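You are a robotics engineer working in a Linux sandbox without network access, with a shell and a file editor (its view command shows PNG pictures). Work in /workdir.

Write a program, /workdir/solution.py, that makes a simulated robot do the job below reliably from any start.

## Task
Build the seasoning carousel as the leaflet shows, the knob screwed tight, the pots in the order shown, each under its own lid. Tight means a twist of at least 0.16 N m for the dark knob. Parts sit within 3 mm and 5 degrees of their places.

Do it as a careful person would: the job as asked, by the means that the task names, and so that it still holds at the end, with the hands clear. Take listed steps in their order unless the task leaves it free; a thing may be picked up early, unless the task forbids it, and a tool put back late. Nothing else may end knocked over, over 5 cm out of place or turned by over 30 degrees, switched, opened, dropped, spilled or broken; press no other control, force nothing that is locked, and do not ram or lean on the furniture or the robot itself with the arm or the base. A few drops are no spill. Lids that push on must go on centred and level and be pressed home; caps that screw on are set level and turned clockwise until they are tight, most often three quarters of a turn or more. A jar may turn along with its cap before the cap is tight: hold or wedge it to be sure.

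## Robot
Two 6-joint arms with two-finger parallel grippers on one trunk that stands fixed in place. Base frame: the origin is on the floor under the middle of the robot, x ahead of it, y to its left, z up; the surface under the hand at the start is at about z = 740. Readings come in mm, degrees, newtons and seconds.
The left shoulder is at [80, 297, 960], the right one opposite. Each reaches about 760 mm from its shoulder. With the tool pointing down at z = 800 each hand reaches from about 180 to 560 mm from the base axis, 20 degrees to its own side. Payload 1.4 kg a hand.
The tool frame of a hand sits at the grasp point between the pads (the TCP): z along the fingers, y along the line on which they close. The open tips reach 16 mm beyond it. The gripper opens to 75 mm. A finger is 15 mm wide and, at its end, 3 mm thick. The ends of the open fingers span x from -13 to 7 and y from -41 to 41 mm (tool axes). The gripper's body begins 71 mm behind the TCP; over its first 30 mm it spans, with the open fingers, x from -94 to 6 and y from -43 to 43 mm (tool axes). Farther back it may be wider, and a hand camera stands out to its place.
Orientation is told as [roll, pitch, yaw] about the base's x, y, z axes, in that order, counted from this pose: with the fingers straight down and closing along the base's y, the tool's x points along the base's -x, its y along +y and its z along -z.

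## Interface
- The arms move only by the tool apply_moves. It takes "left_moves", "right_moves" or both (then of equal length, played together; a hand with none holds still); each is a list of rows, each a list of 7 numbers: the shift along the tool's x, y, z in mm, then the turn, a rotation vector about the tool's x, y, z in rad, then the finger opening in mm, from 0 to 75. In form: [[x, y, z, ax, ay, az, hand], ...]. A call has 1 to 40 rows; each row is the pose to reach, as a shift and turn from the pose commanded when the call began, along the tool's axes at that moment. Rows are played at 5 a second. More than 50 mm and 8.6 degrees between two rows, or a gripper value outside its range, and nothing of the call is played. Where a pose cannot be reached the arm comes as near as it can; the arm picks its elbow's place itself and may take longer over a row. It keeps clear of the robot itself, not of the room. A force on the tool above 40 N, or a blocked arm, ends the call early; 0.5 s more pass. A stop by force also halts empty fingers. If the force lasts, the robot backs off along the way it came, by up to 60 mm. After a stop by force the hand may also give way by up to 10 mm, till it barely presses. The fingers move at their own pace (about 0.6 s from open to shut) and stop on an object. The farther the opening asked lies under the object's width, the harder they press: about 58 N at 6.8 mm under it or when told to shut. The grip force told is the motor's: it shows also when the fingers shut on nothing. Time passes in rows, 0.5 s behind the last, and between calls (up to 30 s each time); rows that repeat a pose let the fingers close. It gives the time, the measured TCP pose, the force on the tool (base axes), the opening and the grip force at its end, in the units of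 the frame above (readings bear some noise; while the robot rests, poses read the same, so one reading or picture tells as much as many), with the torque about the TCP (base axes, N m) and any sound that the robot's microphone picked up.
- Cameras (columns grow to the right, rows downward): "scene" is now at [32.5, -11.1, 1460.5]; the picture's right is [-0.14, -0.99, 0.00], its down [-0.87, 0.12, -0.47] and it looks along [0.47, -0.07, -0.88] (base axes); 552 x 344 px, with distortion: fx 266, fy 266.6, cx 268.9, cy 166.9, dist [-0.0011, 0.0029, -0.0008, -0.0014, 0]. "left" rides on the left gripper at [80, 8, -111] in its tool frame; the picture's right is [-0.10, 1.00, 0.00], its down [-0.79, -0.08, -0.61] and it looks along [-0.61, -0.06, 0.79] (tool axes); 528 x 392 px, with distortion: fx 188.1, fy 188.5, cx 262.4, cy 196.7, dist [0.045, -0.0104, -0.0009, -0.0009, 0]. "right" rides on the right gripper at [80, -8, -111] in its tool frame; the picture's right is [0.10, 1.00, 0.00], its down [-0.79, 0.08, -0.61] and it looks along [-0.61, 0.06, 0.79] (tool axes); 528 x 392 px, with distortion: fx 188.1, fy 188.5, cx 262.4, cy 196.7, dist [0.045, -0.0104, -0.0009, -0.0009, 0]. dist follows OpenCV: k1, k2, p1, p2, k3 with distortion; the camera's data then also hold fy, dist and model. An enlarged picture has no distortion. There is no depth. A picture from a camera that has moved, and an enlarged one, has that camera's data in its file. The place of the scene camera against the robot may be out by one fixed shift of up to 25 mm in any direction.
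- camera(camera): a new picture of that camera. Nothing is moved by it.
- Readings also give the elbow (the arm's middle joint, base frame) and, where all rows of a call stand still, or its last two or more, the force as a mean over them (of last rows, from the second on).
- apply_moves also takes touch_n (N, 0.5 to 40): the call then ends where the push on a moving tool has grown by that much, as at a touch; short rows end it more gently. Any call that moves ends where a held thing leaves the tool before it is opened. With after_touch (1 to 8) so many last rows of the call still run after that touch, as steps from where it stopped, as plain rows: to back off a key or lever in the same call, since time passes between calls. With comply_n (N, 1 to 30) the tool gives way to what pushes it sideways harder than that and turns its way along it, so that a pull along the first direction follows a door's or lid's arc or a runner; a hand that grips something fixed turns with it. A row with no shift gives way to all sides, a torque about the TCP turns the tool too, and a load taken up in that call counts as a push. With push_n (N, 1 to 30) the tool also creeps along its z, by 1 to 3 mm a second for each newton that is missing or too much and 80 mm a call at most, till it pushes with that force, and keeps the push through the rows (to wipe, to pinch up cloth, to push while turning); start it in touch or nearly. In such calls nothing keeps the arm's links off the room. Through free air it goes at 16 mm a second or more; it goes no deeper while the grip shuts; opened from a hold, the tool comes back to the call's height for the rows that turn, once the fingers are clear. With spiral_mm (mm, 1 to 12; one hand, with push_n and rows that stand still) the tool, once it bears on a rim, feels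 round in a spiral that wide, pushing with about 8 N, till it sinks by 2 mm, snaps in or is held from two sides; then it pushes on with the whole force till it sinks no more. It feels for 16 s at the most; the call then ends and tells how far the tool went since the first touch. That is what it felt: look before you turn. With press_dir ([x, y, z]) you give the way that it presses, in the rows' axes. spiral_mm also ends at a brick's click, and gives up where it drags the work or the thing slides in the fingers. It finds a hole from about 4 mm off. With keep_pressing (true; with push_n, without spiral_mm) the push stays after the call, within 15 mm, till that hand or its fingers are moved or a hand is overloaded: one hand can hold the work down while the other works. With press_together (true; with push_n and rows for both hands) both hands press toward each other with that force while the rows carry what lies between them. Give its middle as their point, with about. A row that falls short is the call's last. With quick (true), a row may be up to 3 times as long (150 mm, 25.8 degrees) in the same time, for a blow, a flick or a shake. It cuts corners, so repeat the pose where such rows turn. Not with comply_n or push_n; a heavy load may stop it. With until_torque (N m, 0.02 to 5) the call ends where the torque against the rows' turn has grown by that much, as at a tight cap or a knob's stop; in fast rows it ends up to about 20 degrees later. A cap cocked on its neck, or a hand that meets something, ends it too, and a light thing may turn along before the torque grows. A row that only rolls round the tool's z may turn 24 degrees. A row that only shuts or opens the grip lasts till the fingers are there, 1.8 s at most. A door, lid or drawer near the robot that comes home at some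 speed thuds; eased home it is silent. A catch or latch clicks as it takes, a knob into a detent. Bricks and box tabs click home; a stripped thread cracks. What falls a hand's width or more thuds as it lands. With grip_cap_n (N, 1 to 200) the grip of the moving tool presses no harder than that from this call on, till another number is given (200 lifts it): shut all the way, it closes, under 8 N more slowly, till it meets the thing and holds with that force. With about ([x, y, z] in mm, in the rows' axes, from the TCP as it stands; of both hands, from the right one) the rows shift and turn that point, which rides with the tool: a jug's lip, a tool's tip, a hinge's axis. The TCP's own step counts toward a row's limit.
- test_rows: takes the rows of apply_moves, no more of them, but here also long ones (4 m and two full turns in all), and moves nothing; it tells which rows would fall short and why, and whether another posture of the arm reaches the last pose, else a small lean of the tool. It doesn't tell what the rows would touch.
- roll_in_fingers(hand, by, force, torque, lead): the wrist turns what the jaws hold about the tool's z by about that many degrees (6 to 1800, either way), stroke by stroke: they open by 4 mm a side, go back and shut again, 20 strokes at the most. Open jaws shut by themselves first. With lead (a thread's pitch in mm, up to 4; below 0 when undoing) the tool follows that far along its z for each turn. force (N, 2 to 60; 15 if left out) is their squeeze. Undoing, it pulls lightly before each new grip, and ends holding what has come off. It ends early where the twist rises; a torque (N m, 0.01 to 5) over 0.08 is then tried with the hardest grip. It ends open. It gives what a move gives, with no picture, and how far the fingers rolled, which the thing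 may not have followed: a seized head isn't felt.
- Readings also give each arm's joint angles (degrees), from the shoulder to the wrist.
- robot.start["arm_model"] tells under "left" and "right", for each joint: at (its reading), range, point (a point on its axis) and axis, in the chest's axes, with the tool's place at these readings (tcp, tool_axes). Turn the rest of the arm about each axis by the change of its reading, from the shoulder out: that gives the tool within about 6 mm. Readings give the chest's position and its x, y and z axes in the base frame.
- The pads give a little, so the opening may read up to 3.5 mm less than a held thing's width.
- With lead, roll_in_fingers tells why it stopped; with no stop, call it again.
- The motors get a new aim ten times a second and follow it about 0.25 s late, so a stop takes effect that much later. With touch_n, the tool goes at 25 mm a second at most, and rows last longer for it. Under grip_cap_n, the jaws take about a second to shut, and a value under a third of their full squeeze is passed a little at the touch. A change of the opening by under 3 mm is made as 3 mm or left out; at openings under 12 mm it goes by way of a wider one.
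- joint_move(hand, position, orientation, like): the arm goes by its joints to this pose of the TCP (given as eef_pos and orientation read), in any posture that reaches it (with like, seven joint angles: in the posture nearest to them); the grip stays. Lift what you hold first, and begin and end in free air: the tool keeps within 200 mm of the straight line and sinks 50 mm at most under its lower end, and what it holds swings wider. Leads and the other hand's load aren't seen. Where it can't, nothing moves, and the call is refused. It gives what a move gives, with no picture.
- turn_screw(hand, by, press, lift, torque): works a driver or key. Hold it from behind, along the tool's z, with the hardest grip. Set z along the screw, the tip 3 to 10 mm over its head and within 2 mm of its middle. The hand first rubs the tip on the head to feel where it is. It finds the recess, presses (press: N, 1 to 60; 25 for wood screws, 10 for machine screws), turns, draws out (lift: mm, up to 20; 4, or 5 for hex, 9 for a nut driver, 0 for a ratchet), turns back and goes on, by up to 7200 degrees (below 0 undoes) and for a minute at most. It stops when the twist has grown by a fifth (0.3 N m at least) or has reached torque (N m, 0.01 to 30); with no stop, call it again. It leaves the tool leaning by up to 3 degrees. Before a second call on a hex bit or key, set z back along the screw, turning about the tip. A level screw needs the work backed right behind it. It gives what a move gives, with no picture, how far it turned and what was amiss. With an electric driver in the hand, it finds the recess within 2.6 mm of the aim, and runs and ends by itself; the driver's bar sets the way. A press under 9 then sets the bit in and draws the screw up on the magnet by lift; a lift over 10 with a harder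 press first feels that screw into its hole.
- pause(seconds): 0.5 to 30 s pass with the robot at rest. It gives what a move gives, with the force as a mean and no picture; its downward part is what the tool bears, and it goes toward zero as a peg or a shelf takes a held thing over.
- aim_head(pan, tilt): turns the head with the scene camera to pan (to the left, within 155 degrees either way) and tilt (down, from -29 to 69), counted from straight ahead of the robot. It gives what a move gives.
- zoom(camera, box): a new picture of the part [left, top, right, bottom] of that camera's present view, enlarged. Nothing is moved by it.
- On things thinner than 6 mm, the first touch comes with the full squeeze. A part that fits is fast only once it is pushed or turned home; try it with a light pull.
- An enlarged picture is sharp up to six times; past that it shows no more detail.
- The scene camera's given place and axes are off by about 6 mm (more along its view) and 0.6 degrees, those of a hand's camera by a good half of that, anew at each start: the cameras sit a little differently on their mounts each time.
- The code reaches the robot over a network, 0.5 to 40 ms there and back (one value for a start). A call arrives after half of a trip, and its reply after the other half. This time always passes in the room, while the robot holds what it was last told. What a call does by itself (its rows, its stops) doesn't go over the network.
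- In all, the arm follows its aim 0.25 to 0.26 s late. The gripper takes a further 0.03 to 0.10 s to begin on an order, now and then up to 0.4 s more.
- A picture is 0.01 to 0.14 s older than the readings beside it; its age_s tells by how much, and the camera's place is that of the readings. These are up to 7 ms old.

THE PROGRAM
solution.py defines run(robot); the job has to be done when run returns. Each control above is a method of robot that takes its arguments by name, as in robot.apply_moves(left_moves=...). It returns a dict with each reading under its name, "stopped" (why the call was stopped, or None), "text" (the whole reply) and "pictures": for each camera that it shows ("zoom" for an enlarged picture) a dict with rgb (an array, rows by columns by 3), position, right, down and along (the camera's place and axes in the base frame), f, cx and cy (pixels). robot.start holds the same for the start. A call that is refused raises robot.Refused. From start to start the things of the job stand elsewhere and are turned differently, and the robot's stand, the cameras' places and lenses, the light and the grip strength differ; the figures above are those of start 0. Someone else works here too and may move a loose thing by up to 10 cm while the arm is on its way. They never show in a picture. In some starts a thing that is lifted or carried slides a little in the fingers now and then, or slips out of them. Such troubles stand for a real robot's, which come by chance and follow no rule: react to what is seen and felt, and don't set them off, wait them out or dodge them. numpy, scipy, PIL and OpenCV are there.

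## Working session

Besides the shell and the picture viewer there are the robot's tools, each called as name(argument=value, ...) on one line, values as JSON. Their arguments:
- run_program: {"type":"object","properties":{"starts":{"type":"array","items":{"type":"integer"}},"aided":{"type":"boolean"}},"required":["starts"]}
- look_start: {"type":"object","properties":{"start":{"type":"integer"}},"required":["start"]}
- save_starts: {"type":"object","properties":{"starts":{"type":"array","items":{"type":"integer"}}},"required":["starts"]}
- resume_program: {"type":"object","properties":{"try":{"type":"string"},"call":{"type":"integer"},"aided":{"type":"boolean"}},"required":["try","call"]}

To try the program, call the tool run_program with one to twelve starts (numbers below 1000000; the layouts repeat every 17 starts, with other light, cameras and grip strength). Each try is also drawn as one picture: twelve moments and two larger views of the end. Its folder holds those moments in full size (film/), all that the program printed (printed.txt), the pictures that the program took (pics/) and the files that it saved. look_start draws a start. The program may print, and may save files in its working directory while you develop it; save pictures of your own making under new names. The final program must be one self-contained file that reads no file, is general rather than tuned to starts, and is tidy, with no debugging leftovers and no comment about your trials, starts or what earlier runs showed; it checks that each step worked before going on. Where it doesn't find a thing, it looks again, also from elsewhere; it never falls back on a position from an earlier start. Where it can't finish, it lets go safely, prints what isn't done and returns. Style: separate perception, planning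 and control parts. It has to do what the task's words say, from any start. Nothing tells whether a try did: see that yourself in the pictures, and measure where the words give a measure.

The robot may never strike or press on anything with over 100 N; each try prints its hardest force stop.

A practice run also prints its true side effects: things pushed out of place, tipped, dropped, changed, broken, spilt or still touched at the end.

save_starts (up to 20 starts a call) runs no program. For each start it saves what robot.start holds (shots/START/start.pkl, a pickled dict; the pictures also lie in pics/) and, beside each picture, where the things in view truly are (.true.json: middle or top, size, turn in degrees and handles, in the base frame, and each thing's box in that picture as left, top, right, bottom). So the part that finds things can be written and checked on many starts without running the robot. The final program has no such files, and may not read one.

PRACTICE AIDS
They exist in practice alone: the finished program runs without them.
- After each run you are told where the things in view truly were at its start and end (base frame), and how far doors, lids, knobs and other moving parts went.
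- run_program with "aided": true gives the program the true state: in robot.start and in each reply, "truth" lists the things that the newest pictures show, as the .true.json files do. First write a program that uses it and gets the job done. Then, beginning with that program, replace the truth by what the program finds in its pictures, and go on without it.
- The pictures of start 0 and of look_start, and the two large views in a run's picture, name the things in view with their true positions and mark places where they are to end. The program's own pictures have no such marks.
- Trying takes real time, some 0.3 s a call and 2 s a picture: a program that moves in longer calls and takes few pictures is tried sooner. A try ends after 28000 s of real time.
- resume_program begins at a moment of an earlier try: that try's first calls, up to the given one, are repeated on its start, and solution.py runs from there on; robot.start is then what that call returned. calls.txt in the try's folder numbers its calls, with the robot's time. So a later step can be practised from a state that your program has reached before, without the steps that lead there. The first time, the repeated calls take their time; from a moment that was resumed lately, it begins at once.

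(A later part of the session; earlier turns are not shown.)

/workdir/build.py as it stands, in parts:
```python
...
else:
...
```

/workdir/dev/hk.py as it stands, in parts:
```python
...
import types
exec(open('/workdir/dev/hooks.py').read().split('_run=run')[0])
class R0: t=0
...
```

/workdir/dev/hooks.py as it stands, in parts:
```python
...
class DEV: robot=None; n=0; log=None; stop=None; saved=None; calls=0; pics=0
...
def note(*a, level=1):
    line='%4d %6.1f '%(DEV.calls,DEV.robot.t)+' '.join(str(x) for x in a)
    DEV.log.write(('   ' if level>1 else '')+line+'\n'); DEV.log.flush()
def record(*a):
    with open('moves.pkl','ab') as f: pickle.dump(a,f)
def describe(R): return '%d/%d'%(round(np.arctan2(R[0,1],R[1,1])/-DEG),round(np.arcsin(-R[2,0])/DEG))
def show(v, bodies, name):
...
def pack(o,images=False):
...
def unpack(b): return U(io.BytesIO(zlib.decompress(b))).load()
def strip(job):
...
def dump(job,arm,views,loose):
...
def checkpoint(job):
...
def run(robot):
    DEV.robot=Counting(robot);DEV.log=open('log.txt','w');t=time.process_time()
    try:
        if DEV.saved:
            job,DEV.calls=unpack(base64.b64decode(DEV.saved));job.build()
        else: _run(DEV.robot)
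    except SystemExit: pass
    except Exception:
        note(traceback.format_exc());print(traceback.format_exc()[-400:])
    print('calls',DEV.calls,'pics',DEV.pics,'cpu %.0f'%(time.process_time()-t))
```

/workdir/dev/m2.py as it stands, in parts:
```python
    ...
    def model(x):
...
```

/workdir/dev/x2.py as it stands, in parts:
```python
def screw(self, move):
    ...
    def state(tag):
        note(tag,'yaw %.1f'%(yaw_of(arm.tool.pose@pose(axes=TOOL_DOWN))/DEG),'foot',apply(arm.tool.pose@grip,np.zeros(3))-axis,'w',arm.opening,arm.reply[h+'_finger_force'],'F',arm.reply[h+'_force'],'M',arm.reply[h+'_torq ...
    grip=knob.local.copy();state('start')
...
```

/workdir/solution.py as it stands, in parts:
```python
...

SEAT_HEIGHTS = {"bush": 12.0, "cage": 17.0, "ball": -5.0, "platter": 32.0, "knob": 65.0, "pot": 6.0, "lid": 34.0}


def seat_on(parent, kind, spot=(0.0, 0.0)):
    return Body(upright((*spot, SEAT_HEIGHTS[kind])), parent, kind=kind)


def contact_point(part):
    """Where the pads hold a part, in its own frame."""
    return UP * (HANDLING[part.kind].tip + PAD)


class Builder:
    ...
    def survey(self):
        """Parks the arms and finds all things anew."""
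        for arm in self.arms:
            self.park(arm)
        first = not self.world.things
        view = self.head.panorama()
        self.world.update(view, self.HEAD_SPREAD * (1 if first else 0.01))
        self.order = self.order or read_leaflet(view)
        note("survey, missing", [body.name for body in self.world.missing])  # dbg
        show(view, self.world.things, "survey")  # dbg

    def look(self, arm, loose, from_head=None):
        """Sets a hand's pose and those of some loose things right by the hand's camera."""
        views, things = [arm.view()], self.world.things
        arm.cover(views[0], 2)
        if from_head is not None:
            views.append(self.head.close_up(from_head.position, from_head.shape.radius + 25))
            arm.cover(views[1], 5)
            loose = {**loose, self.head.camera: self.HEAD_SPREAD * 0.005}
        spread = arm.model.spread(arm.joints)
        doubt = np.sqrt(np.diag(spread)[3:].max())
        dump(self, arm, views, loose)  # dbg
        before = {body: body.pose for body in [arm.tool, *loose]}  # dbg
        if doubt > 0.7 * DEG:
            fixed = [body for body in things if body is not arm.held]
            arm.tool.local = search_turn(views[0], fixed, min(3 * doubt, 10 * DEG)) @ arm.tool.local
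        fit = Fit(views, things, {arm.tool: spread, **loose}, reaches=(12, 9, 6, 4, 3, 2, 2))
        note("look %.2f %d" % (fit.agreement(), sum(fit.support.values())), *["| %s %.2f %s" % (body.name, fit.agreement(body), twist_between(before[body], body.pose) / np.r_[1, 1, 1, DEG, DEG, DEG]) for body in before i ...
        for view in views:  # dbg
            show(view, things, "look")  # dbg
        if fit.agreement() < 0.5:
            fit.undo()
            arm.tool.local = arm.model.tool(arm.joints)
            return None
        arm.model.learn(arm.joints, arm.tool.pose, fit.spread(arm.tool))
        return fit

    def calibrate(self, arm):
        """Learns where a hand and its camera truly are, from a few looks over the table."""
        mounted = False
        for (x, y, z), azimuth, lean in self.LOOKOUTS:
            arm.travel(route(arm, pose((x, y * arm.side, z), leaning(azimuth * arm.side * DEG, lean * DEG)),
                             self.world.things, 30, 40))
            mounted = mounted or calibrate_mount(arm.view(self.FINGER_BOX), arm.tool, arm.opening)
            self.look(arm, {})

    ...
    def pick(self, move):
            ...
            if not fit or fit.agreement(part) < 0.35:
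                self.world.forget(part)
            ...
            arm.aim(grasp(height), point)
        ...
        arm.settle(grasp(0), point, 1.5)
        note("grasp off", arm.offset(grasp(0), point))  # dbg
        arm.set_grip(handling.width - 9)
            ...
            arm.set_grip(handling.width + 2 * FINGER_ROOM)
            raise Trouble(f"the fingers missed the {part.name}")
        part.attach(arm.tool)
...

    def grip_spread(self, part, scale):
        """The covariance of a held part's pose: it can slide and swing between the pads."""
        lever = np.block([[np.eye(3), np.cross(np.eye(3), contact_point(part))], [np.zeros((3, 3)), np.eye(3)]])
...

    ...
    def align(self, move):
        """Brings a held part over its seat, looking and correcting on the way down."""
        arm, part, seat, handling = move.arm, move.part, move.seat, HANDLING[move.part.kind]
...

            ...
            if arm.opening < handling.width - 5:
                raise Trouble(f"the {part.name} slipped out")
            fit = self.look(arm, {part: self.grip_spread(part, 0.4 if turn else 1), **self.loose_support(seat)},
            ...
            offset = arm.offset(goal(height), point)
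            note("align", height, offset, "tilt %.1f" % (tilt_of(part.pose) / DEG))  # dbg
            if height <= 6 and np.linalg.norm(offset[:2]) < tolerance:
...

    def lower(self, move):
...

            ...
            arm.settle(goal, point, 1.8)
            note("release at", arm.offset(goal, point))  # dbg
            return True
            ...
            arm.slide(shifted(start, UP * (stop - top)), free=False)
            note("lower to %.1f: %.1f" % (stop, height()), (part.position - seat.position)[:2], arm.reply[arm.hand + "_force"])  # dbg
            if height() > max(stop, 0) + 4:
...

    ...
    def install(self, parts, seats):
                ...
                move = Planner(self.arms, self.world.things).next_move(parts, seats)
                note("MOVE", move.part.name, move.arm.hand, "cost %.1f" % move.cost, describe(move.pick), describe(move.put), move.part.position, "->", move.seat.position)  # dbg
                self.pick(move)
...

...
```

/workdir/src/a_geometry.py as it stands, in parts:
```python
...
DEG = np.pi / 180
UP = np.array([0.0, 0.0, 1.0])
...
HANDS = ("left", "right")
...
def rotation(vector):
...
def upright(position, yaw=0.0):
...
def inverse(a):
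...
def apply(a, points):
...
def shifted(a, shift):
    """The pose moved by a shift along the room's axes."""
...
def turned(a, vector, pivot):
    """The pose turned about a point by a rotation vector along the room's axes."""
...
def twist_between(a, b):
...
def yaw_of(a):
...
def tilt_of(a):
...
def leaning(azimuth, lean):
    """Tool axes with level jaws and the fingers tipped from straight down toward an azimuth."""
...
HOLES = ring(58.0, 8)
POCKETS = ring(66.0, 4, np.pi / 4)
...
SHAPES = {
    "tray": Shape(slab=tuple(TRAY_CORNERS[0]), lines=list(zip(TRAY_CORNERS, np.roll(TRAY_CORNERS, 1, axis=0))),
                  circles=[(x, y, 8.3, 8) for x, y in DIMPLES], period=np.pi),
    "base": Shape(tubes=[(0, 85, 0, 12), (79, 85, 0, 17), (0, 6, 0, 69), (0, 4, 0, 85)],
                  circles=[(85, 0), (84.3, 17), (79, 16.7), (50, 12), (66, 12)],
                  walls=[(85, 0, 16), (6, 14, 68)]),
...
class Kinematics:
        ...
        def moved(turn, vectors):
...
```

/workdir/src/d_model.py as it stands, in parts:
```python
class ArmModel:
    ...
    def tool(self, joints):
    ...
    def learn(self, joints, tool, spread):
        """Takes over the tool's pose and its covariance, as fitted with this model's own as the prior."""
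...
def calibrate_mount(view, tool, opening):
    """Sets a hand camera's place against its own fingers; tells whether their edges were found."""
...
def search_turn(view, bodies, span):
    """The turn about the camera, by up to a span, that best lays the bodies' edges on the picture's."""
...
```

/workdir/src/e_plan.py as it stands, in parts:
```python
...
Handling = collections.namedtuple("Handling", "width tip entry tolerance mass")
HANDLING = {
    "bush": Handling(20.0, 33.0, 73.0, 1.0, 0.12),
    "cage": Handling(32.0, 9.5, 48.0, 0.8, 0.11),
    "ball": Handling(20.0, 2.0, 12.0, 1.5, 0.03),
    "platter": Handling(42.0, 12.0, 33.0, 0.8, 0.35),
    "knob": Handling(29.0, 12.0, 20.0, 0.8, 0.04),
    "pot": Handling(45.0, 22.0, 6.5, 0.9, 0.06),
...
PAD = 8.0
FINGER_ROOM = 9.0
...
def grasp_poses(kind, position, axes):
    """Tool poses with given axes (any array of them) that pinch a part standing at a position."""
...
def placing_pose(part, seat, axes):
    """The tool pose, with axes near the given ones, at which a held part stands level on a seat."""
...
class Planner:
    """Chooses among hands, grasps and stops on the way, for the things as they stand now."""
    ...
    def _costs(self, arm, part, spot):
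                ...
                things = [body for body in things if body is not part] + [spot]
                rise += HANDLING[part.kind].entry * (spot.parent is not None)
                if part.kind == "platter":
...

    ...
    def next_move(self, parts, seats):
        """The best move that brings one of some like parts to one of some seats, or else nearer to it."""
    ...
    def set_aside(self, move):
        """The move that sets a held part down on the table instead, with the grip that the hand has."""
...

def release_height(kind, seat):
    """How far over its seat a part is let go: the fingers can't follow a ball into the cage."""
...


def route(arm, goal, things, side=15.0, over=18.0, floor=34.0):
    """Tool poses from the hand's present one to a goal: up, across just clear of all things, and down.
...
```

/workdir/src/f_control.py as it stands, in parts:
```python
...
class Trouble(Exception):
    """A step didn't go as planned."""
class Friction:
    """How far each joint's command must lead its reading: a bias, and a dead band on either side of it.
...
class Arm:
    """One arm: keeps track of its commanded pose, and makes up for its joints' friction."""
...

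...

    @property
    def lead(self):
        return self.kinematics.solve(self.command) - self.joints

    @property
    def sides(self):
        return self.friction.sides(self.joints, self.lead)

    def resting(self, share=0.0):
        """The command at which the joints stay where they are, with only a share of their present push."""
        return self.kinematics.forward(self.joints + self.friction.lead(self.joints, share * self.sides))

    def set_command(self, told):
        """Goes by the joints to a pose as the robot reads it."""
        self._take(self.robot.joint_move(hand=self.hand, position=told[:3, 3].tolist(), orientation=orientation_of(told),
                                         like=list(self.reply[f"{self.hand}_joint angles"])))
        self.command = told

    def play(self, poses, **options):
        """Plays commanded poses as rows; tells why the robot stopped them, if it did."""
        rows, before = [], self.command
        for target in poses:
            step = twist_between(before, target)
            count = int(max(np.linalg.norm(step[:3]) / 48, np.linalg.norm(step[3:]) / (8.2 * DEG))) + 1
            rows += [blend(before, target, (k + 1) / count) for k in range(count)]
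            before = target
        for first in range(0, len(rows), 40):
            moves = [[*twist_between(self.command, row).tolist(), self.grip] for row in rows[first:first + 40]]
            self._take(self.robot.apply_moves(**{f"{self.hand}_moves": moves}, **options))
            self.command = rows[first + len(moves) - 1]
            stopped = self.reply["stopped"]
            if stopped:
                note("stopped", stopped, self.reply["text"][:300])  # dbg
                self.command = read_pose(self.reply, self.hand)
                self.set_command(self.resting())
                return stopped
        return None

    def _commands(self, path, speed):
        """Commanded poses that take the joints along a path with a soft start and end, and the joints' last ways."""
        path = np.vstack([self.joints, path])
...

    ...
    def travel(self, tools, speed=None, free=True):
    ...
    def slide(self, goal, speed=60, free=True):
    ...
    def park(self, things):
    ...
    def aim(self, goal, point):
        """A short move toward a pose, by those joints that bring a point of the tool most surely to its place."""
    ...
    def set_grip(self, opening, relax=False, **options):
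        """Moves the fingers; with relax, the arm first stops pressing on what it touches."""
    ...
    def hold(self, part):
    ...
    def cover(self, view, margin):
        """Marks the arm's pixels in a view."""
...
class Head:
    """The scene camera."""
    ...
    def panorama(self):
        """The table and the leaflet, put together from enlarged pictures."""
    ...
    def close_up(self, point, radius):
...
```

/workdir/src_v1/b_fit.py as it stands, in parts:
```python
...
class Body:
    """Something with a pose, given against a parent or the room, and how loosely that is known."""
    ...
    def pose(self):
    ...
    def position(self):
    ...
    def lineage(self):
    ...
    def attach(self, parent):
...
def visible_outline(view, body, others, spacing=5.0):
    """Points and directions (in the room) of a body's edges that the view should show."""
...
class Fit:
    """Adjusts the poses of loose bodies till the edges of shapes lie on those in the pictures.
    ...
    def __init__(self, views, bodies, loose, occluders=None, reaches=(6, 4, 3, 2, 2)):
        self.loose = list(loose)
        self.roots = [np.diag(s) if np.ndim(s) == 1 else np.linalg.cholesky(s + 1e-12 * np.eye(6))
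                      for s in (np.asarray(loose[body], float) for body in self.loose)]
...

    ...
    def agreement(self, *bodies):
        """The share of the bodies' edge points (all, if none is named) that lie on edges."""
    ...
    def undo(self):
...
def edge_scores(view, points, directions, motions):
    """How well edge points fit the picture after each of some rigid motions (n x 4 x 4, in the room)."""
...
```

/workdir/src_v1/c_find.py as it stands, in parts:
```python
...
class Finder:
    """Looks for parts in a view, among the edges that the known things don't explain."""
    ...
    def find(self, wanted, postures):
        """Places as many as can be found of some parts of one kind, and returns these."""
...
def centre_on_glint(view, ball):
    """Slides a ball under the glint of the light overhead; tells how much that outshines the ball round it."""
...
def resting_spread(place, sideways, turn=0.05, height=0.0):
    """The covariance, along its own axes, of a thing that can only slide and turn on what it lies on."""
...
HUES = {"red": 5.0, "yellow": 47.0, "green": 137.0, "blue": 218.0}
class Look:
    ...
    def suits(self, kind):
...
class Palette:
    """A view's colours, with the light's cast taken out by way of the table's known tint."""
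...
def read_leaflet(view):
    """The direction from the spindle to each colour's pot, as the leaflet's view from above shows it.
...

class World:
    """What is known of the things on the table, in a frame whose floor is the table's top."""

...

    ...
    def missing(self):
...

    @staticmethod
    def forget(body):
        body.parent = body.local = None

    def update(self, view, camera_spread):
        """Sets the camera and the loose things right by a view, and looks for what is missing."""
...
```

```bash
cd /workdir && python - <<'EOF'
s=open('src/c_find.py').read()
i=s.index('    @staticmethod\n    def forget')
s=s[:i]+'''    @property
    def loose(self):
        return [body for body in self.things if body.parent is None and body is not self.base]

    def forget(self, body):
        for other in [other for other in self.things if body in other.lineage()]:
            other.parent = other.local = None

    def free_play(self, body):
        """The spread of the cage or the platter that a body is or rides on: these spin freely on the bush."""
        return {other: [0, 0, 0, 0, 0, 2 * DEG] for other in body.lineage()
                if other.parent is self.base and other.kind in ("cage", "platter")}

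    def settle(self, view, camera_spread, sideways, reaches):
        """Sets a camera and the things that can move right by a view."""
        loose = {body: resting_spread(body.pose, sideways, 0.08) for body in self.loose}
        if sideways > 5 and self.base.local is not None:
            loose[self.base] = resting_spread(self.base.pose, sideways)
        for body in (self.cage, self.platter):
            loose.update(self.free_play(body))
        return Fit([view], self.things, {view.camera: camera_spread, **loose}, reaches=reaches)

    def find_missing(self, view, camera_spread, sideways=1.0):
        finder = Finder(view, self.things)
        for kind, group in itertools.groupby(self.missing, key=lambda body: body.kind):
            shape = SHAPES[kind]
            yaws = np.arange(0, shape.period, 7.5 * DEG) if shape.period else [0.0]
            if finder.find(list(group), [upright((0, 0, 0), yaw) for yaw in yaws]) and shape.radius > 30:
                self.settle(view, camera_spread, sideways, (9, 6, 4, 3, 2))
                finder = Finder(view, self.things)
        self.settle(view, camera_spread, sideways, (3, 2, 2))

    def count_balls(self, view):
        """Takes those of the cage's holes as filled that show a ball's glint."""
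        spare = [ball for ball in self.balls if ball.parent is self.cage or ball.local is None]
        for ball in spare:
            self.forget(ball)
        for hole in HOLES:
            seat, trial = seat_on(self.cage, "ball", hole), seat_on(self.cage, "ball", hole)
            glint = centre_on_glint(view, trial)
            note("hole %.1f %.1f" % (glint, np.linalg.norm(trial.position - seat.position)), level=2)  # dbg
            if glint > 1.5 and np.linalg.norm(trial.position - seat.position) < 4 and spare:
                spare[0].parent, spare[0].local = self.cage, seat.local
                del spare[0]

    def verify(self, view, camera_spread, seated):
        """Forgets the loose things, and those of some seated ones, that a view of the whole table doesn't bear out."""
        for body in (self.cage, self.platter):
            if body.parent is self.base:
                search_spin(view, body, self.things)
        fit, palette = self.settle(view, camera_spread, 1.0, (12, 8, 5, 3, 2)), Palette(view)
        for body in self.loose + [body for body in seated if body.kind != "ball"]:
            if body.local is not None and fit.samples.get(body, 0) >= 10:
                look = body.shape.radius < 30 and palette.look(body, self.things)
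                note("verify", body.name, fit.samples[body], "%.2f" % fit.agreement(body), look and (look.suits(body.kind), look.colour, round(look.coloured, 2), round(look.brightness, 2)), level=1 + (body.parent is None and fit.agreement(body) > 0.6))  # dbg
                if fit.agreement(body) < 0.45 or body.parent and look and not look.suits(body.kind):
                    self.forget(body)
        if self.cage.parent is self.base and self.platter.parent is not self.base:
            self.count_balls(view)
'''
s=s.replace('''class World:
''','''SEAT_HEIGHTS = {"bush": 12.0, "cage": 17.0, "ball": -5.0, "platter": 32.0, "knob": 65.0, "pot": 6.0, "lid": 34.0}
THREAD = 9.3  # how far over its seat the knob rests before it is screwed down


def seat_on(parent, kind, spot=(0.0, 0.0)):
    return Body(upright((*spot, SEAT_HEIGHTS[kind] + THREAD * (kind == "knob"))), parent, kind=kind)


class World:
''')
open('src/c_find.py','w').write(s)
s=open('src/d_model.py').read()
s+='''

def search_spin(view, body, things):
    """Turns a body on its axis, with all that it carries, to where its edges best lie on the picture's."""
    riders = [other for other in things if body in other.lineage()]
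    points, directions = (np.vstack(part) for part in zip(*(visible_outline(view, rider, things) for rider in riders)))
    if len(points) > 60:
        turns = np.linspace(-0.5, 0.5, 61) * body.shape.period
        motions = np.array([turned(np.eye(4), UP * turn, body.position) for turn in turns])
        scores = edge_scores(view, points, directions, motions)
        if scores.max() > scores[27:34].max() + 0.05:
            body.local = body.local @ upright((0, 0, 0), turns[scores.argmax()])
'''
open('src/d_model.py','w').write(s)
EOF
cat > src/g_job.py <<'EOF'


class Eyes:
    """Keeps what is known of the room, and of the hands' true places, up to date with the cameras."""

    LOOKOUTS = (((400, 150, 930), -24, 10), ((430, 400, 900), -15, 25), ((520, 0, 900), -8, 30))
    SEARCH = (((330, 120, 900), -20, 0), ((380, 420, 900), 10, 10), ((600, 400, 900), 5, 35), ((620, 170, 900), -35, 35))
    FINGER_BOX = [176, 140, 352, 270]
    HEAD_SPREAD = np.array([13, 13, 18, 0.012, 0.012, 0.012])

    def __init__(self, robot, arms, world):
        self.arms, self.world, self.head = arms, world, Head(robot)
        self.order = None

    def survey(self, seated=()):
        """Parks the arms, checks the loose things and some seated ones, and looks for what is missing."""
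        world, first = self.world, self.world.base.local is None
        for arm in self.arms:
            arm.park(world.things)
        view = self.head.panorama()
        if first:
            world.find_missing(view, self.HEAD_SPREAD, 30.0)
        else:
            world.verify(view, self.HEAD_SPREAD / 100, seated)
            note("survey, lost", [body.name for body in world.missing])  # dbg
            world.find_missing(view, self.HEAD_SPREAD / 100)
        self.order = self.order or read_leaflet(view)
        note("survey, missing", [body.name for body in world.missing])  # dbg
        show(view, world.things, "survey")  # dbg
        dump(DEV.job, None, [view], {})  # dbg

    def _visit(self, arm, lookout):
        (x, y, z), azimuth, lean = lookout
        goal = pose((x, y * arm.side, z), leaning(azimuth * arm.side * DEG, lean * DEG))
        arm.travel(route(arm, goal, self.world.things, 30, 40))

    def calibrate(self, arm):
        """Learns where a hand and its camera truly are, from a few looks over the table."""
        mounted = False
        for lookout in self.LOOKOUTS:
            self._visit(arm, lookout)
            mounted = mounted or calibrate_mount(arm.view(self.FINGER_BOX), arm.tool, arm.opening)
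            self.look(arm, {})
        arm.park(self.world.things)

    def search(self, wanted):
        """Looks for missing parts from elsewhere, with the hands' cameras."""
        for arm in self.arms:
            for lookout in self.SEARCH:
                if all(part.local is not None for part in wanted):
                    break
                self._visit(arm, lookout)
                fit = self.look(arm, {})
                if fit:
                    self.world.find_missing(fit.views[0], np.zeros(6))
            arm.park(self.world.things)

    def look(self, arm, loose, from_head=None):
        """Sets a hand's pose and those of some loose things right by the hand's camera; gives the fit, if it is good."""
        views, things = [arm.view()], self.world.things
        arm.cover(views[0], 2)
        if from_head is not None:
            views.append(self.head.close_up(from_head.position, from_head.shape.radius + 25))
            arm.cover(views[1], 5)
            loose = {**loose, self.head.camera: self.HEAD_SPREAD / 200}
        spread = arm.model.spread(arm.joints)
        doubt = np.sqrt(np.diag(spread)[3:].max())
        dump(DEV.job, arm, views, loose)  # dbg
        before = {body: body.pose for body in [arm.tool, *loose]}  # dbg
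        if doubt > 0.7 * DEG:
            fixed = [body for body in things if body is not arm.held]
            arm.tool.local = search_turn(views[0], fixed, min(3 * doubt, 10 * DEG)) @ arm.tool.local
        for body in loose:
            if body.kind == "platter" and body.parent is self.world.base:
                search_spin(views[0], body, things)
        fit = Fit(views, things, {arm.tool: spread, **loose}, reaches=(12, 9, 6, 4, 3, 2, 2))
        note("look %.2f %d" % (fit.agreement(), sum(fit.support.values())), *["| %s %.2f %s" % (body.name, fit.agreement(body), twist_between(before[body], body.pose) / np.r_[1, 1, 1, DEG, DEG, DEG]) for body in before if body is not self.head.camera and body.kind != "base"])  # dbg
        for view in views:  # dbg
            show(view, things, "look")  # dbg
        if fit.agreement() < 0.5:
            fit.undo()
            arm.tool.local = arm.model.tool(arm.joints)
            return None
        arm.model.learn(arm.joints, arm.tool.pose, fit.spread(arm.tool))
        return fit


def contact_point(part):
    """Where the pads hold a part, in its own frame."""
    return UP * (HANDLING[part.kind].tip + PAD)


def grip_spread(part, scale):
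    """The covariance of a held part's pose: it can slide and swing between the pads."""
    lever = np.block([[np.eye(3), np.cross(np.eye(3), contact_point(part))], [np.zeros((3, 3)), np.eye(3)]])
    own = lever @ np.kron(np.eye(2), part.local[:3, :3].T)
    swing = 0.0 if part.shape.sphere else DEG
    spread = own @ np.diag(np.square([2, 0.4, 2, 0.6 * swing, 2.5 * swing, 0.6 * swing])) @ own.T
    spread[5, 5] += (2 * swing) ** 2
    return spread * scale ** 2


def support_spreads(seat):
    """The things under a seat, and how far they may be from where they are thought to be."""
    return {body: [0.3, 0.3, 0.2, 0.1 * DEG, 0.1 * DEG, 2 * DEG * (body.kind in ("cage", "platter"))]
            for body in seat.lineage()[1:]}


class Hands:
    """Takes parts up, sets them on their seats and screws the knob down, checking each by sight and touch."""

    TIGHT = 0.24  # N m
    SCREW_GRIP = 15.0  # N

    def __init__(self, arms, world, eyes):
        self.arms, self.world, self.eyes = arms, world, eyes
        self.doubted = set()

    def approach(self, arm, goal):
        for other in self.arms:
            if other is not arm:
                other.park(self.world.things)
        arm.travel(route(arm, goal, self.world.things))

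    def check_place(self, arm, part):
        """Looks at a loose part under the hand, and makes sure that neither it nor a thing near it was moved."""
        fit = self.eyes.look(arm, {part: resting_spread(part.pose, 2.0)})
        if not fit:
            raise Trouble(f"the {arm.hand} camera doesn't show what it should")
        for body in self.world.loose:
            least = (0.35 if body is part else 0.2) - 0.2 * (body in self.doubted)
            near = np.linalg.norm(body.position - part.position) < body.shape.radius + 150
            if near and (body is part or fit.samples.get(body, 0) > 12) and fit.agreement(body) < least:
                self.doubted.add(body)
                raise Trouble(f"the {body.name} isn't where it was")

    def pick(self, move):
        arm, part, handling = move.arm, move.part, HANDLING[move.part.kind]

        def grasp(height):
            return shifted(grasp_poses(part.kind, part.position, move.pick), UP * height)
        point = apply(inverse(grasp(0)), part.position + contact_point(part))
        over = part.shape.height - handling.tip
        arm.grip = handling.width + 2 * FINGER_ROOM
        self.approach(arm, grasp(over + 22))
        for height in (over + 6, over / 2):
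            self.check_place(arm, part)
            arm.aim(grasp(height), point)
            arm.settle(grasp(height), point, 2.5)
        arm.aim(grasp(0), point)
        arm.settle(grasp(0), point, 1.5)
        note("grasp off", arm.offset(grasp(0), point))  # dbg
        arm.set_grip(handling.width - 9, grip_cap_n=200)
        note("width", arm.opening, arm.reply[arm.hand + "_finger_force"])  # dbg
        if abs(arm.opening + 1.5 - handling.width) > 3.5:
            arm.set_grip(handling.width + 2 * FINGER_ROOM)
            raise Trouble(f"the fingers missed the {part.name}")
        part.attach(arm.tool)
        middle, axis = apply(part.local, contact_point(part)), part.local[:3, 2]
        part.local = turned(shifted(part.local, (0, -middle[1], 0)), np.cross(axis, axis * (1, 0, 1)), middle * (1, 0, 1))
        arm.hold(part)
        self.doubted.clear()

    def align(self, move):
        """Brings a held part over its seat, looking and correcting on the way down."""
        arm, part, seat, handling = move.arm, move.part, move.seat, HANDLING[move.part.kind]
        tolerance = handling.tolerance if seat.parent else 4.0

        def goal(height):
            return shifted(placing_pose(part, seat, move.put), UP * (entry_height(seat) + height))
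        height = 24
        self.approach(arm, goal(height))
        for turn in range(6):
            if not arm.holds:
                raise Trouble(f"the {part.name} slipped out")
            loose = {part: grip_spread(part, 0.5 if turn else 1), **support_spreads(seat)}
            if not self.eyes.look(arm, loose, part if part.shape.radius > 30 and seat.parent else None):
                raise Trouble(f"the {arm.hand} camera doesn't show what it should")
            point = apply(part.local, UP * part.shape.sphere)
            offset = arm.offset(goal(height), point)
            note("align", height, offset, "tilt %.1f" % (tilt_of(part.pose) / DEG))  # dbg
            if height <= 6 and np.linalg.norm(offset[:2]) < tolerance + 0.15 * turn:
                break
            height = 13 if height > 13 and np.linalg.norm(offset[:2]) > 4 else 5
            arm.aim(goal(height), point)
            arm.settle(goal(height), point, tolerance, 2)
            if height == 5 and tolerance > 1.2:
                break

    def lower(self, move):
        """Lets a held part straight down, in steps short enough to meet a rim gently; tells whether it went in."""
        arm, part, seat = move.arm, move.part, move.seat
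        point, start = apply(part.local, UP * part.shape.sphere), arm.tool.pose
        if release_height(part.kind, seat):
            goal = shifted(placing_pose(part, seat, move.put), UP * release_height(part.kind, seat))
            arm.aim(goal, point)
            arm.settle(goal, point, 1.8)
            note("release at", arm.offset(goal, point))  # dbg
            return np.linalg.norm(arm.offset(goal, point)[:2]) < 4

        def height():
            return apply(arm.tool.pose, point)[2] - part.shape.sphere - seat.position[2]
        top, end = height(), -3.5
        for stop in [*np.arange(entry_height(seat) - 7, end + 5, -18), end]:
            arm.slide(shifted(start, UP * (stop - top)), free=False)
            note("lower to %.1f: %.1f" % (stop, height()), (part.position - seat.position)[:2], arm.reply[arm.hand + "_force"])  # dbg
            if height() > max(stop, 0) + 4:
                return not seat.parent or height() < entry_height(seat) - 8
        return True

    def release(self, arm, part):
        """Opens the fingers and lifts them off a part."""
        arm.set_grip(HANDLING[part.kind].width + 2 * FINGER_ROOM - 4, relax=True)
        arm.hold(None)
        if part.parent is arm.tool:
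            part.attach(None)
        arm.slide(shifted(arm.tool.pose, UP * (part.shape.height - HANDLING[part.kind].tip + 15)), 100)

    def check_seat(self, move):
        """Looks whether a part sits on its seat; one that doesn't stays loose where it is."""
        arm, part, seat = move.arm, move.part, move.seat
        part.local = upright(seat.position, yaw_of(part.pose))
        if not seat.parent:
            self.eyes.look(arm, {part: resting_spread(part.pose, 2.5)})
            return
        part.attach(seat.parent)
        if part.shape.sphere:
            return
        fit = self.eyes.look(arm, {part: [2, 2, 3, 3 * DEG, 3 * DEG, 3 * DEG], **support_spreads(seat)}, part)
        offset = part.position - seat.position
        note("seated", part.name, offset, "tilt %.1f" % (tilt_of(part.pose) / DEG))  # dbg
        if not fit or fit.agreement(part) < 0.4:
            raise Trouble(f"the {part.name} doesn't show on its seat")
        if np.linalg.norm(offset) > 3 or tilt_of(part.pose) > 5 * DEG:
            part.attach(None)
            raise Trouble(f"the {part.name} isn't home")
        part.local = seat.local @ upright((0, 0, 0), yaw_of(part.local))

    def put(self, move):
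        for _ in range(4):
            self.align(move)
            if self.lower(move):
                break
        else:
            raise Trouble(f"the {move.part.name} doesn't go in")
        self.release(move.arm, move.part)
        self.check_seat(move)

    def tighten(self, arm, knob, sweep):
        """Screws the knob down stroke by stroke, with a grip that slips before the thread can strip."""
        width, loose = HANDLING["knob"].width, {knob: [0, 0, 1.0, 0, 0, 0]}

        def grasps():
            return grasp_poses("knob", knob.position, sweep)
        point = apply(inverse(grasps()[0]), knob.position + contact_point(knob))
        arm.grip = width + 14
        self.approach(arm, shifted(grasps()[0], UP * 35))
        idle, firm = None, 0
        for stroke in range(int(10 * 360 / (5 * len(sweep) - 5)) + 10):
            if stroke % 4 < 1 + (stroke < 4):
                self.eyes.look(arm, loose)
            arm.settle(grasps()[0], point, 1.5)
            if idle is not None:
                arm.set_grip(width - 9, grip_cap_n=self.SCREW_GRIP)
                if abs(arm.opening - width) > 3:
                    raise Trouble("the fingers missed the knob")
            arm.travel(grasps(), 200, free=idle is None)
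            twist = arm.twist(knob.position)
            note("stroke", stroke, "twist %.2f" % twist, "z %.1f" % (knob.local[2, 3] - 65), arm.offset(grasps()[-1], point), arm.opening, arm.reply[arm.hand + "_finger_force"], "F", arm.reply[arm.hand + "_force"], "M", arm.reply[arm.hand + "_torque"], "lead", arm.lead / DEG, [line for line in arm.reply["text"].split("\n") if "sound" in line or "hear" in line])  # dbg
            if idle is None:
                idle = twist
            else:
                firm = firm + 1 if twist - idle > self.TIGHT else 0
                arm.set_grip(width + 14, relax=True)
            if firm == 2:
                break
            arm.travel(grasps()[::-1], 240)
        self.release(arm, knob)
        self.eyes.look(arm, loose, knob)
        note("knob z %.1f" % (knob.local[2, 3] - 65), firm)  # dbg
        if firm < 2:
            raise Trouble("the knob doesn't get tight")


# =====================================================================================
# The job
# =====================================================================================

class Job:
    """Works through the leaflet's steps, and takes up again those that didn't hold."""

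    SETBACKS = 16

    def __init__(self, robot):
        self.robot, self.world = robot, World()
        self.arms = [Arm(robot, hand) for hand in HANDS]
        for arm in self.arms:
            arm.set_command(arm.park_pose)
            arm.parked = True
        self.eyes = Eyes(robot, self.arms, self.world)
        self.hands = Hands(self.arms, self.world, self.eyes)
        self.move, self.unchecked, self.tight = None, [], False

    def steps(self):
        """The leaflet's steps, each as a list of groups of like parts; the far pots come first."""
        world, order = self.world, self.eyes.order or dict.fromkeys(HUES, 0.0)
        colours = sorted(order, key=lambda colour: -np.cos(order[colour]))
        return [[[world.bush]], [[world.cage]], [world.balls], [[world.platter]], [[world.knob]],
                [[world.pots[colour]] for colour in colours], [[world.lids[colour]] for colour in colours]]

    def seats(self, part):
        """The free seats that a part may take."""
        world = self.world
        if part.kind == "ball":
            seats = [seat_on(world.cage, "ball", hole) for hole in HOLES]
            return [seat for seat in seats
                    if not any(ball.parent and np.allclose(ball.local[:2, 3], seat.local[:2, 3], atol=5) for ball in world.balls)]
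        if part.kind == "pot":
            placed = [pot for pot in world.pots.values() if pot.parent is world.platter]
            turn = -yaw_of(world.platter.pose)
            if placed:
                turn = np.arctan2(placed[0].local[1, 3], placed[0].local[0, 3]) - self.eyes.order[placed[0].colour]
            direction = rotation(UP * (self.eyes.order[part.colour] + turn))[:2, 0]
            return [seat_on(world.platter, "pot", POCKETS[(POCKETS @ direction).argmax()])]
        return [seat_on(world.pots[part.colour] if part.kind == "lid" else world.base, part.kind)]

    def bring(self, parts):
        """Makes the next move that brings one of some like parts to its seat."""
        found = [part for part in parts if part.local is not None]
        if not found:
            self.eyes.search(parts[:1])
            raise Trouble(f"the {parts[0].name} isn't to be seen")
        move = Planner(self.arms, self.world.things).next_move(found, self.seats(found[0]))
        if move is None:
            raise Trouble(f"the {found[0].name} is out of reach")
        note("MOVE", move.part.name, move.arm.hand, "cost %.1f" % move.cost, describe(move.pick), describe(move.put), move.part.position, "->", move.seat.position)  # dbg
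        self.move = move
        self.hands.pick(move)
        self.unchecked.append(move.part)
        self.hands.put(move)

    def screw(self):
        plan = Planner(self.arms, self.world.things).stroke(self.world.knob)
        if plan is None:
            raise Trouble("the knob is out of reach")
        arm, sweep = plan
        note("SCREW", arm.hand, describe(sweep[0]), describe(sweep[-1]))  # dbg
        self.hands.tighten(arm, self.world.knob, sweep)
        self.tight = True

    def inspect(self):
        """Surveys the table, and with it the parts that were set down since the last time."""
        self.eyes.survey(self.unchecked + [body for body in self.world.things if body.kind in ("pot", "lid") and body.parent])
        self.unchecked = []

    def advance(self):
        """Does the next thing that is still to do; tells whether there was one."""
        for step in self.steps():
            for group in step:
                parts = [part for part in group if part.parent is None]
                if parts:
                    self.bring(parts)
                    return True
            if step[0][0] is self.world.knob and not self.tight:
                self.screw()
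                return True
            if any(part in self.unchecked for group in step for part in group):
                self.inspect()
                return True
        return False

    def free_hands(self):
        """Sets down what a hand still holds; a part that has left it is looked for on its seat first."""
        for arm in self.arms:
            part, move = arm.held, self.move
            if part and arm.holds:
                aside = Planner(self.arms, self.world.things).set_aside(move)
                try:
                    self.hands.put(aside)
                except Trouble:
                    if arm.held:
                        self.hands.release(arm, part)
            elif part:
                arm.hold(None)
                near = np.linalg.norm((part.position - move.seat.position)[:2]) < 15
                part.parent, part.local = move.seat.parent, move.seat.local
                if not near:
                    self.world.forget(part)
            if arm.grip < arm.opening + 3:
                arm.set_grip(arm.opening + 12, relax=True)

    def prepare(self):
        self.eyes.survey()
        for arm in self.arms[::-1]:
            self.eyes.calibrate(arm)

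    def build(self):
        if self.eyes.order is None:
            self.prepare()
        setbacks, upset = 0, False
        while setbacks < self.SETBACKS:
            try:
                if upset:
                    self.free_hands()
                    self.inspect()
                    upset = False
                checkpoint(self)  # dbg
                if not self.advance():
                    return
            except (Trouble, self.robot.Refused) as trouble:
                note("TROUBLE", trouble)  # dbg
                setbacks, upset = setbacks + 1, True


def run(robot):
    job = Job(robot)
    DEV.job = job  # dbg
    job.build()
EOF
python - <<'EOF'
def sub(f,a,b,n=1):
    s=open(f).read(); assert s.count(a)>=1,(f,a); open(f,'w').write(s.replace(a,b) if n==0 else s.replace(a,b,n))
f='/workdir/src/e_plan.py'
sub(f,'''def release_height(kind, seat):''','''def entry_height(seat):
    """How far over a seat its part first meets the rim or the spindle that guides it."""
    return HANDLING[seat.kind].entry if seat.parent else 0.0


def release_height(kind, seat):''')
sub(f,"rise += HANDLING[part.kind].entry * (spot.parent is not None)","rise += entry_height(spot)")
sub(f,'"knob": Handling(29.0, 12.0, 20.0,','"knob": Handling(29.0, 12.0, 11.0,')
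f='/workdir/src/f_control.py'
sub(f,'''    def resting(self, share=0.0):''','''    @property
    def holds(self):
        return self.held is not None and self.opening > HANDLING[self.held.kind].width - 5.5

    def resting(self, share=0.0):''')
sub('/workdir/src/b_fit.py','        self.loose = list(loose)\n','        self.views, self.loose = views, list(loose)\n')
f='/workdir/dev/hooks.py'
sub(f,"job,DEV.calls=unpack(base64.b64decode(DEV.saved));job.build()","job,DEV.calls=unpack(base64.b64decode(DEV.saved));DEV.job=job;job.build()")
sub(f,"    line='%4d %6.1f '%(DEV.calls,DEV.robot.t)+' '.join(str(x) for x in a)\n    DEV.log.write(('   ' if level>1 else '')+line+'\\n')","    line='%4d %6.1f '%(DEV.calls,DEV.robot.t)+' '.join(str(x) for x in a)\n    DEV.log.write(('#  ' if level>1 else '')+line+'\\n')")
EOF
cat > dev/conv.py <<'EOF'
# converts an old Builder checkpoint to a Job one
from hk import *
class Builder: pass
b,calls=unpack(open(sys.argv[1],'rb').read())
job=object.__new__(Job);job.robot,job.world,job.arms=b.robot,b.world,b.arms
job.eyes=object.__new__(Eyes);job.eyes.arms,job.eyes.world,job.eyes.head,job.eyes.order=b.arms,b.world,b.head,b.order
job.hands=Hands(b.arms,b.world,job.eyes);job.move,job.unchecked,job.tight=None,[],False
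for a in b.arms: a.friction=Friction(a.model)
open(sys.argv[2],'wb').write(pack((job,calls)))
EOF
OMP_NUM_THREADS=1 python dev/conv.py runs/015_start17/c_0308.bin dev/c17_308.bin && python build.py from=dev/c17_308.bin
```

```text
Traceback (most recent call last):
  File "/workdir/dev/conv.py", line 4, in <module>
    b,calls=unpack(open(sys.argv[1],'rb').read())
            ~~~~~~^^^^^^^^^^^^^^^^^^^^^^^^^^^^^^^
  File "<string>", line 49, in unpack
  File "<string>", line 46, in persistent_load
KeyError: 'Builder'
```

```bash
cd /workdir && sed -i 's/^class Builder: pass/import hk\nclass Builder: pass\nhk.Builder=Builder/' dev/conv.py && OMP_NUM_THREADS=1 python dev/conv.py runs/015_start17/c_0308.bin dev/c17_308.bin && python build.py from=dev/c17_308.bin
```

```text
2008 lines
```

resume_program(try="015_start17", call=308)

```text
start 17: the program ran to its end; ended at 1930 s after 894 calls; force stops 0; side effects: none; picture: runs/018_start17/film.png
truly, at the start (base frame, mm): brass bush middle [649.0, 313.0, 766.0], turned 97.0 degrees; ball cage middle [687.0, 116.0, 752.0], turned -175.0 degrees; steel ball middle [270.0, 158.0, 750.0], turned -161.0 degrees; steel ball middle [683.0, 376.0, 750.0], turned -155.0 degrees; steel ball middle [584.0, 346.0, 750.0], turned 148.0 degrees; steel ball middle [468.0, 199.0, 750.0], turned 146.0 degrees; steel ball middle [268.0, 98.0, 750.0], turned 15.0 degrees; steel ball middle [355.0, 279.0, 750.0], turned -37.0 degrees; steel ball middle [706.0, 235.0, 750.0], turned -61.0 degrees; steel ball middle [369.0, 353.0, 750.0], turned 160.0 degrees; gold platter middle [690.0, -117.0, 756.0], turned -91.0 degrees; red pot middle [680.0, -305.0, 761.0], turned 14.0 degrees; red lid middle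 [328.0, 87.0, 754.0], turned -171.0 degrees; green pot middle [346.0, -323.0, 761.0], turned 180.0 degrees; green lid middle [296.0, -18.0, 754.0], turned -50.0 degrees; blue pot middle [414.0, -396.0, 761.0], turned 59.0 degrees
truly, at the end (base frame, mm): gold platter middle [506.0, 50.0, 788.0], turned -90.0 degrees; red pot middle [553.0, 4.0, 799.0], turned 51.0 degrees; red lid middle [554.0, 4.0, 827.0], turned 161.0 degrees; green pot middle [554.0, 96.0, 799.0], turned 179.0 degrees; green lid middle [554.0, 96.0, 827.0], turned 38.0 degrees; blue pot middle [460.0, 97.0, 799.0], turned 112.0 degrees; blue lid middle [460.0, 97.0, 827.0], turned 10.0 degrees; yellow pot middle [460.0, 4.0, 799.0], turned -74.0 degrees; yellow lid middle [459.0, 5.0, 827.0], turned -124.0 degrees; dark knob middle [505.0, 50.0, 824.0], turned 121.0 degrees
calls 1202 pics 357 cpu 279
```

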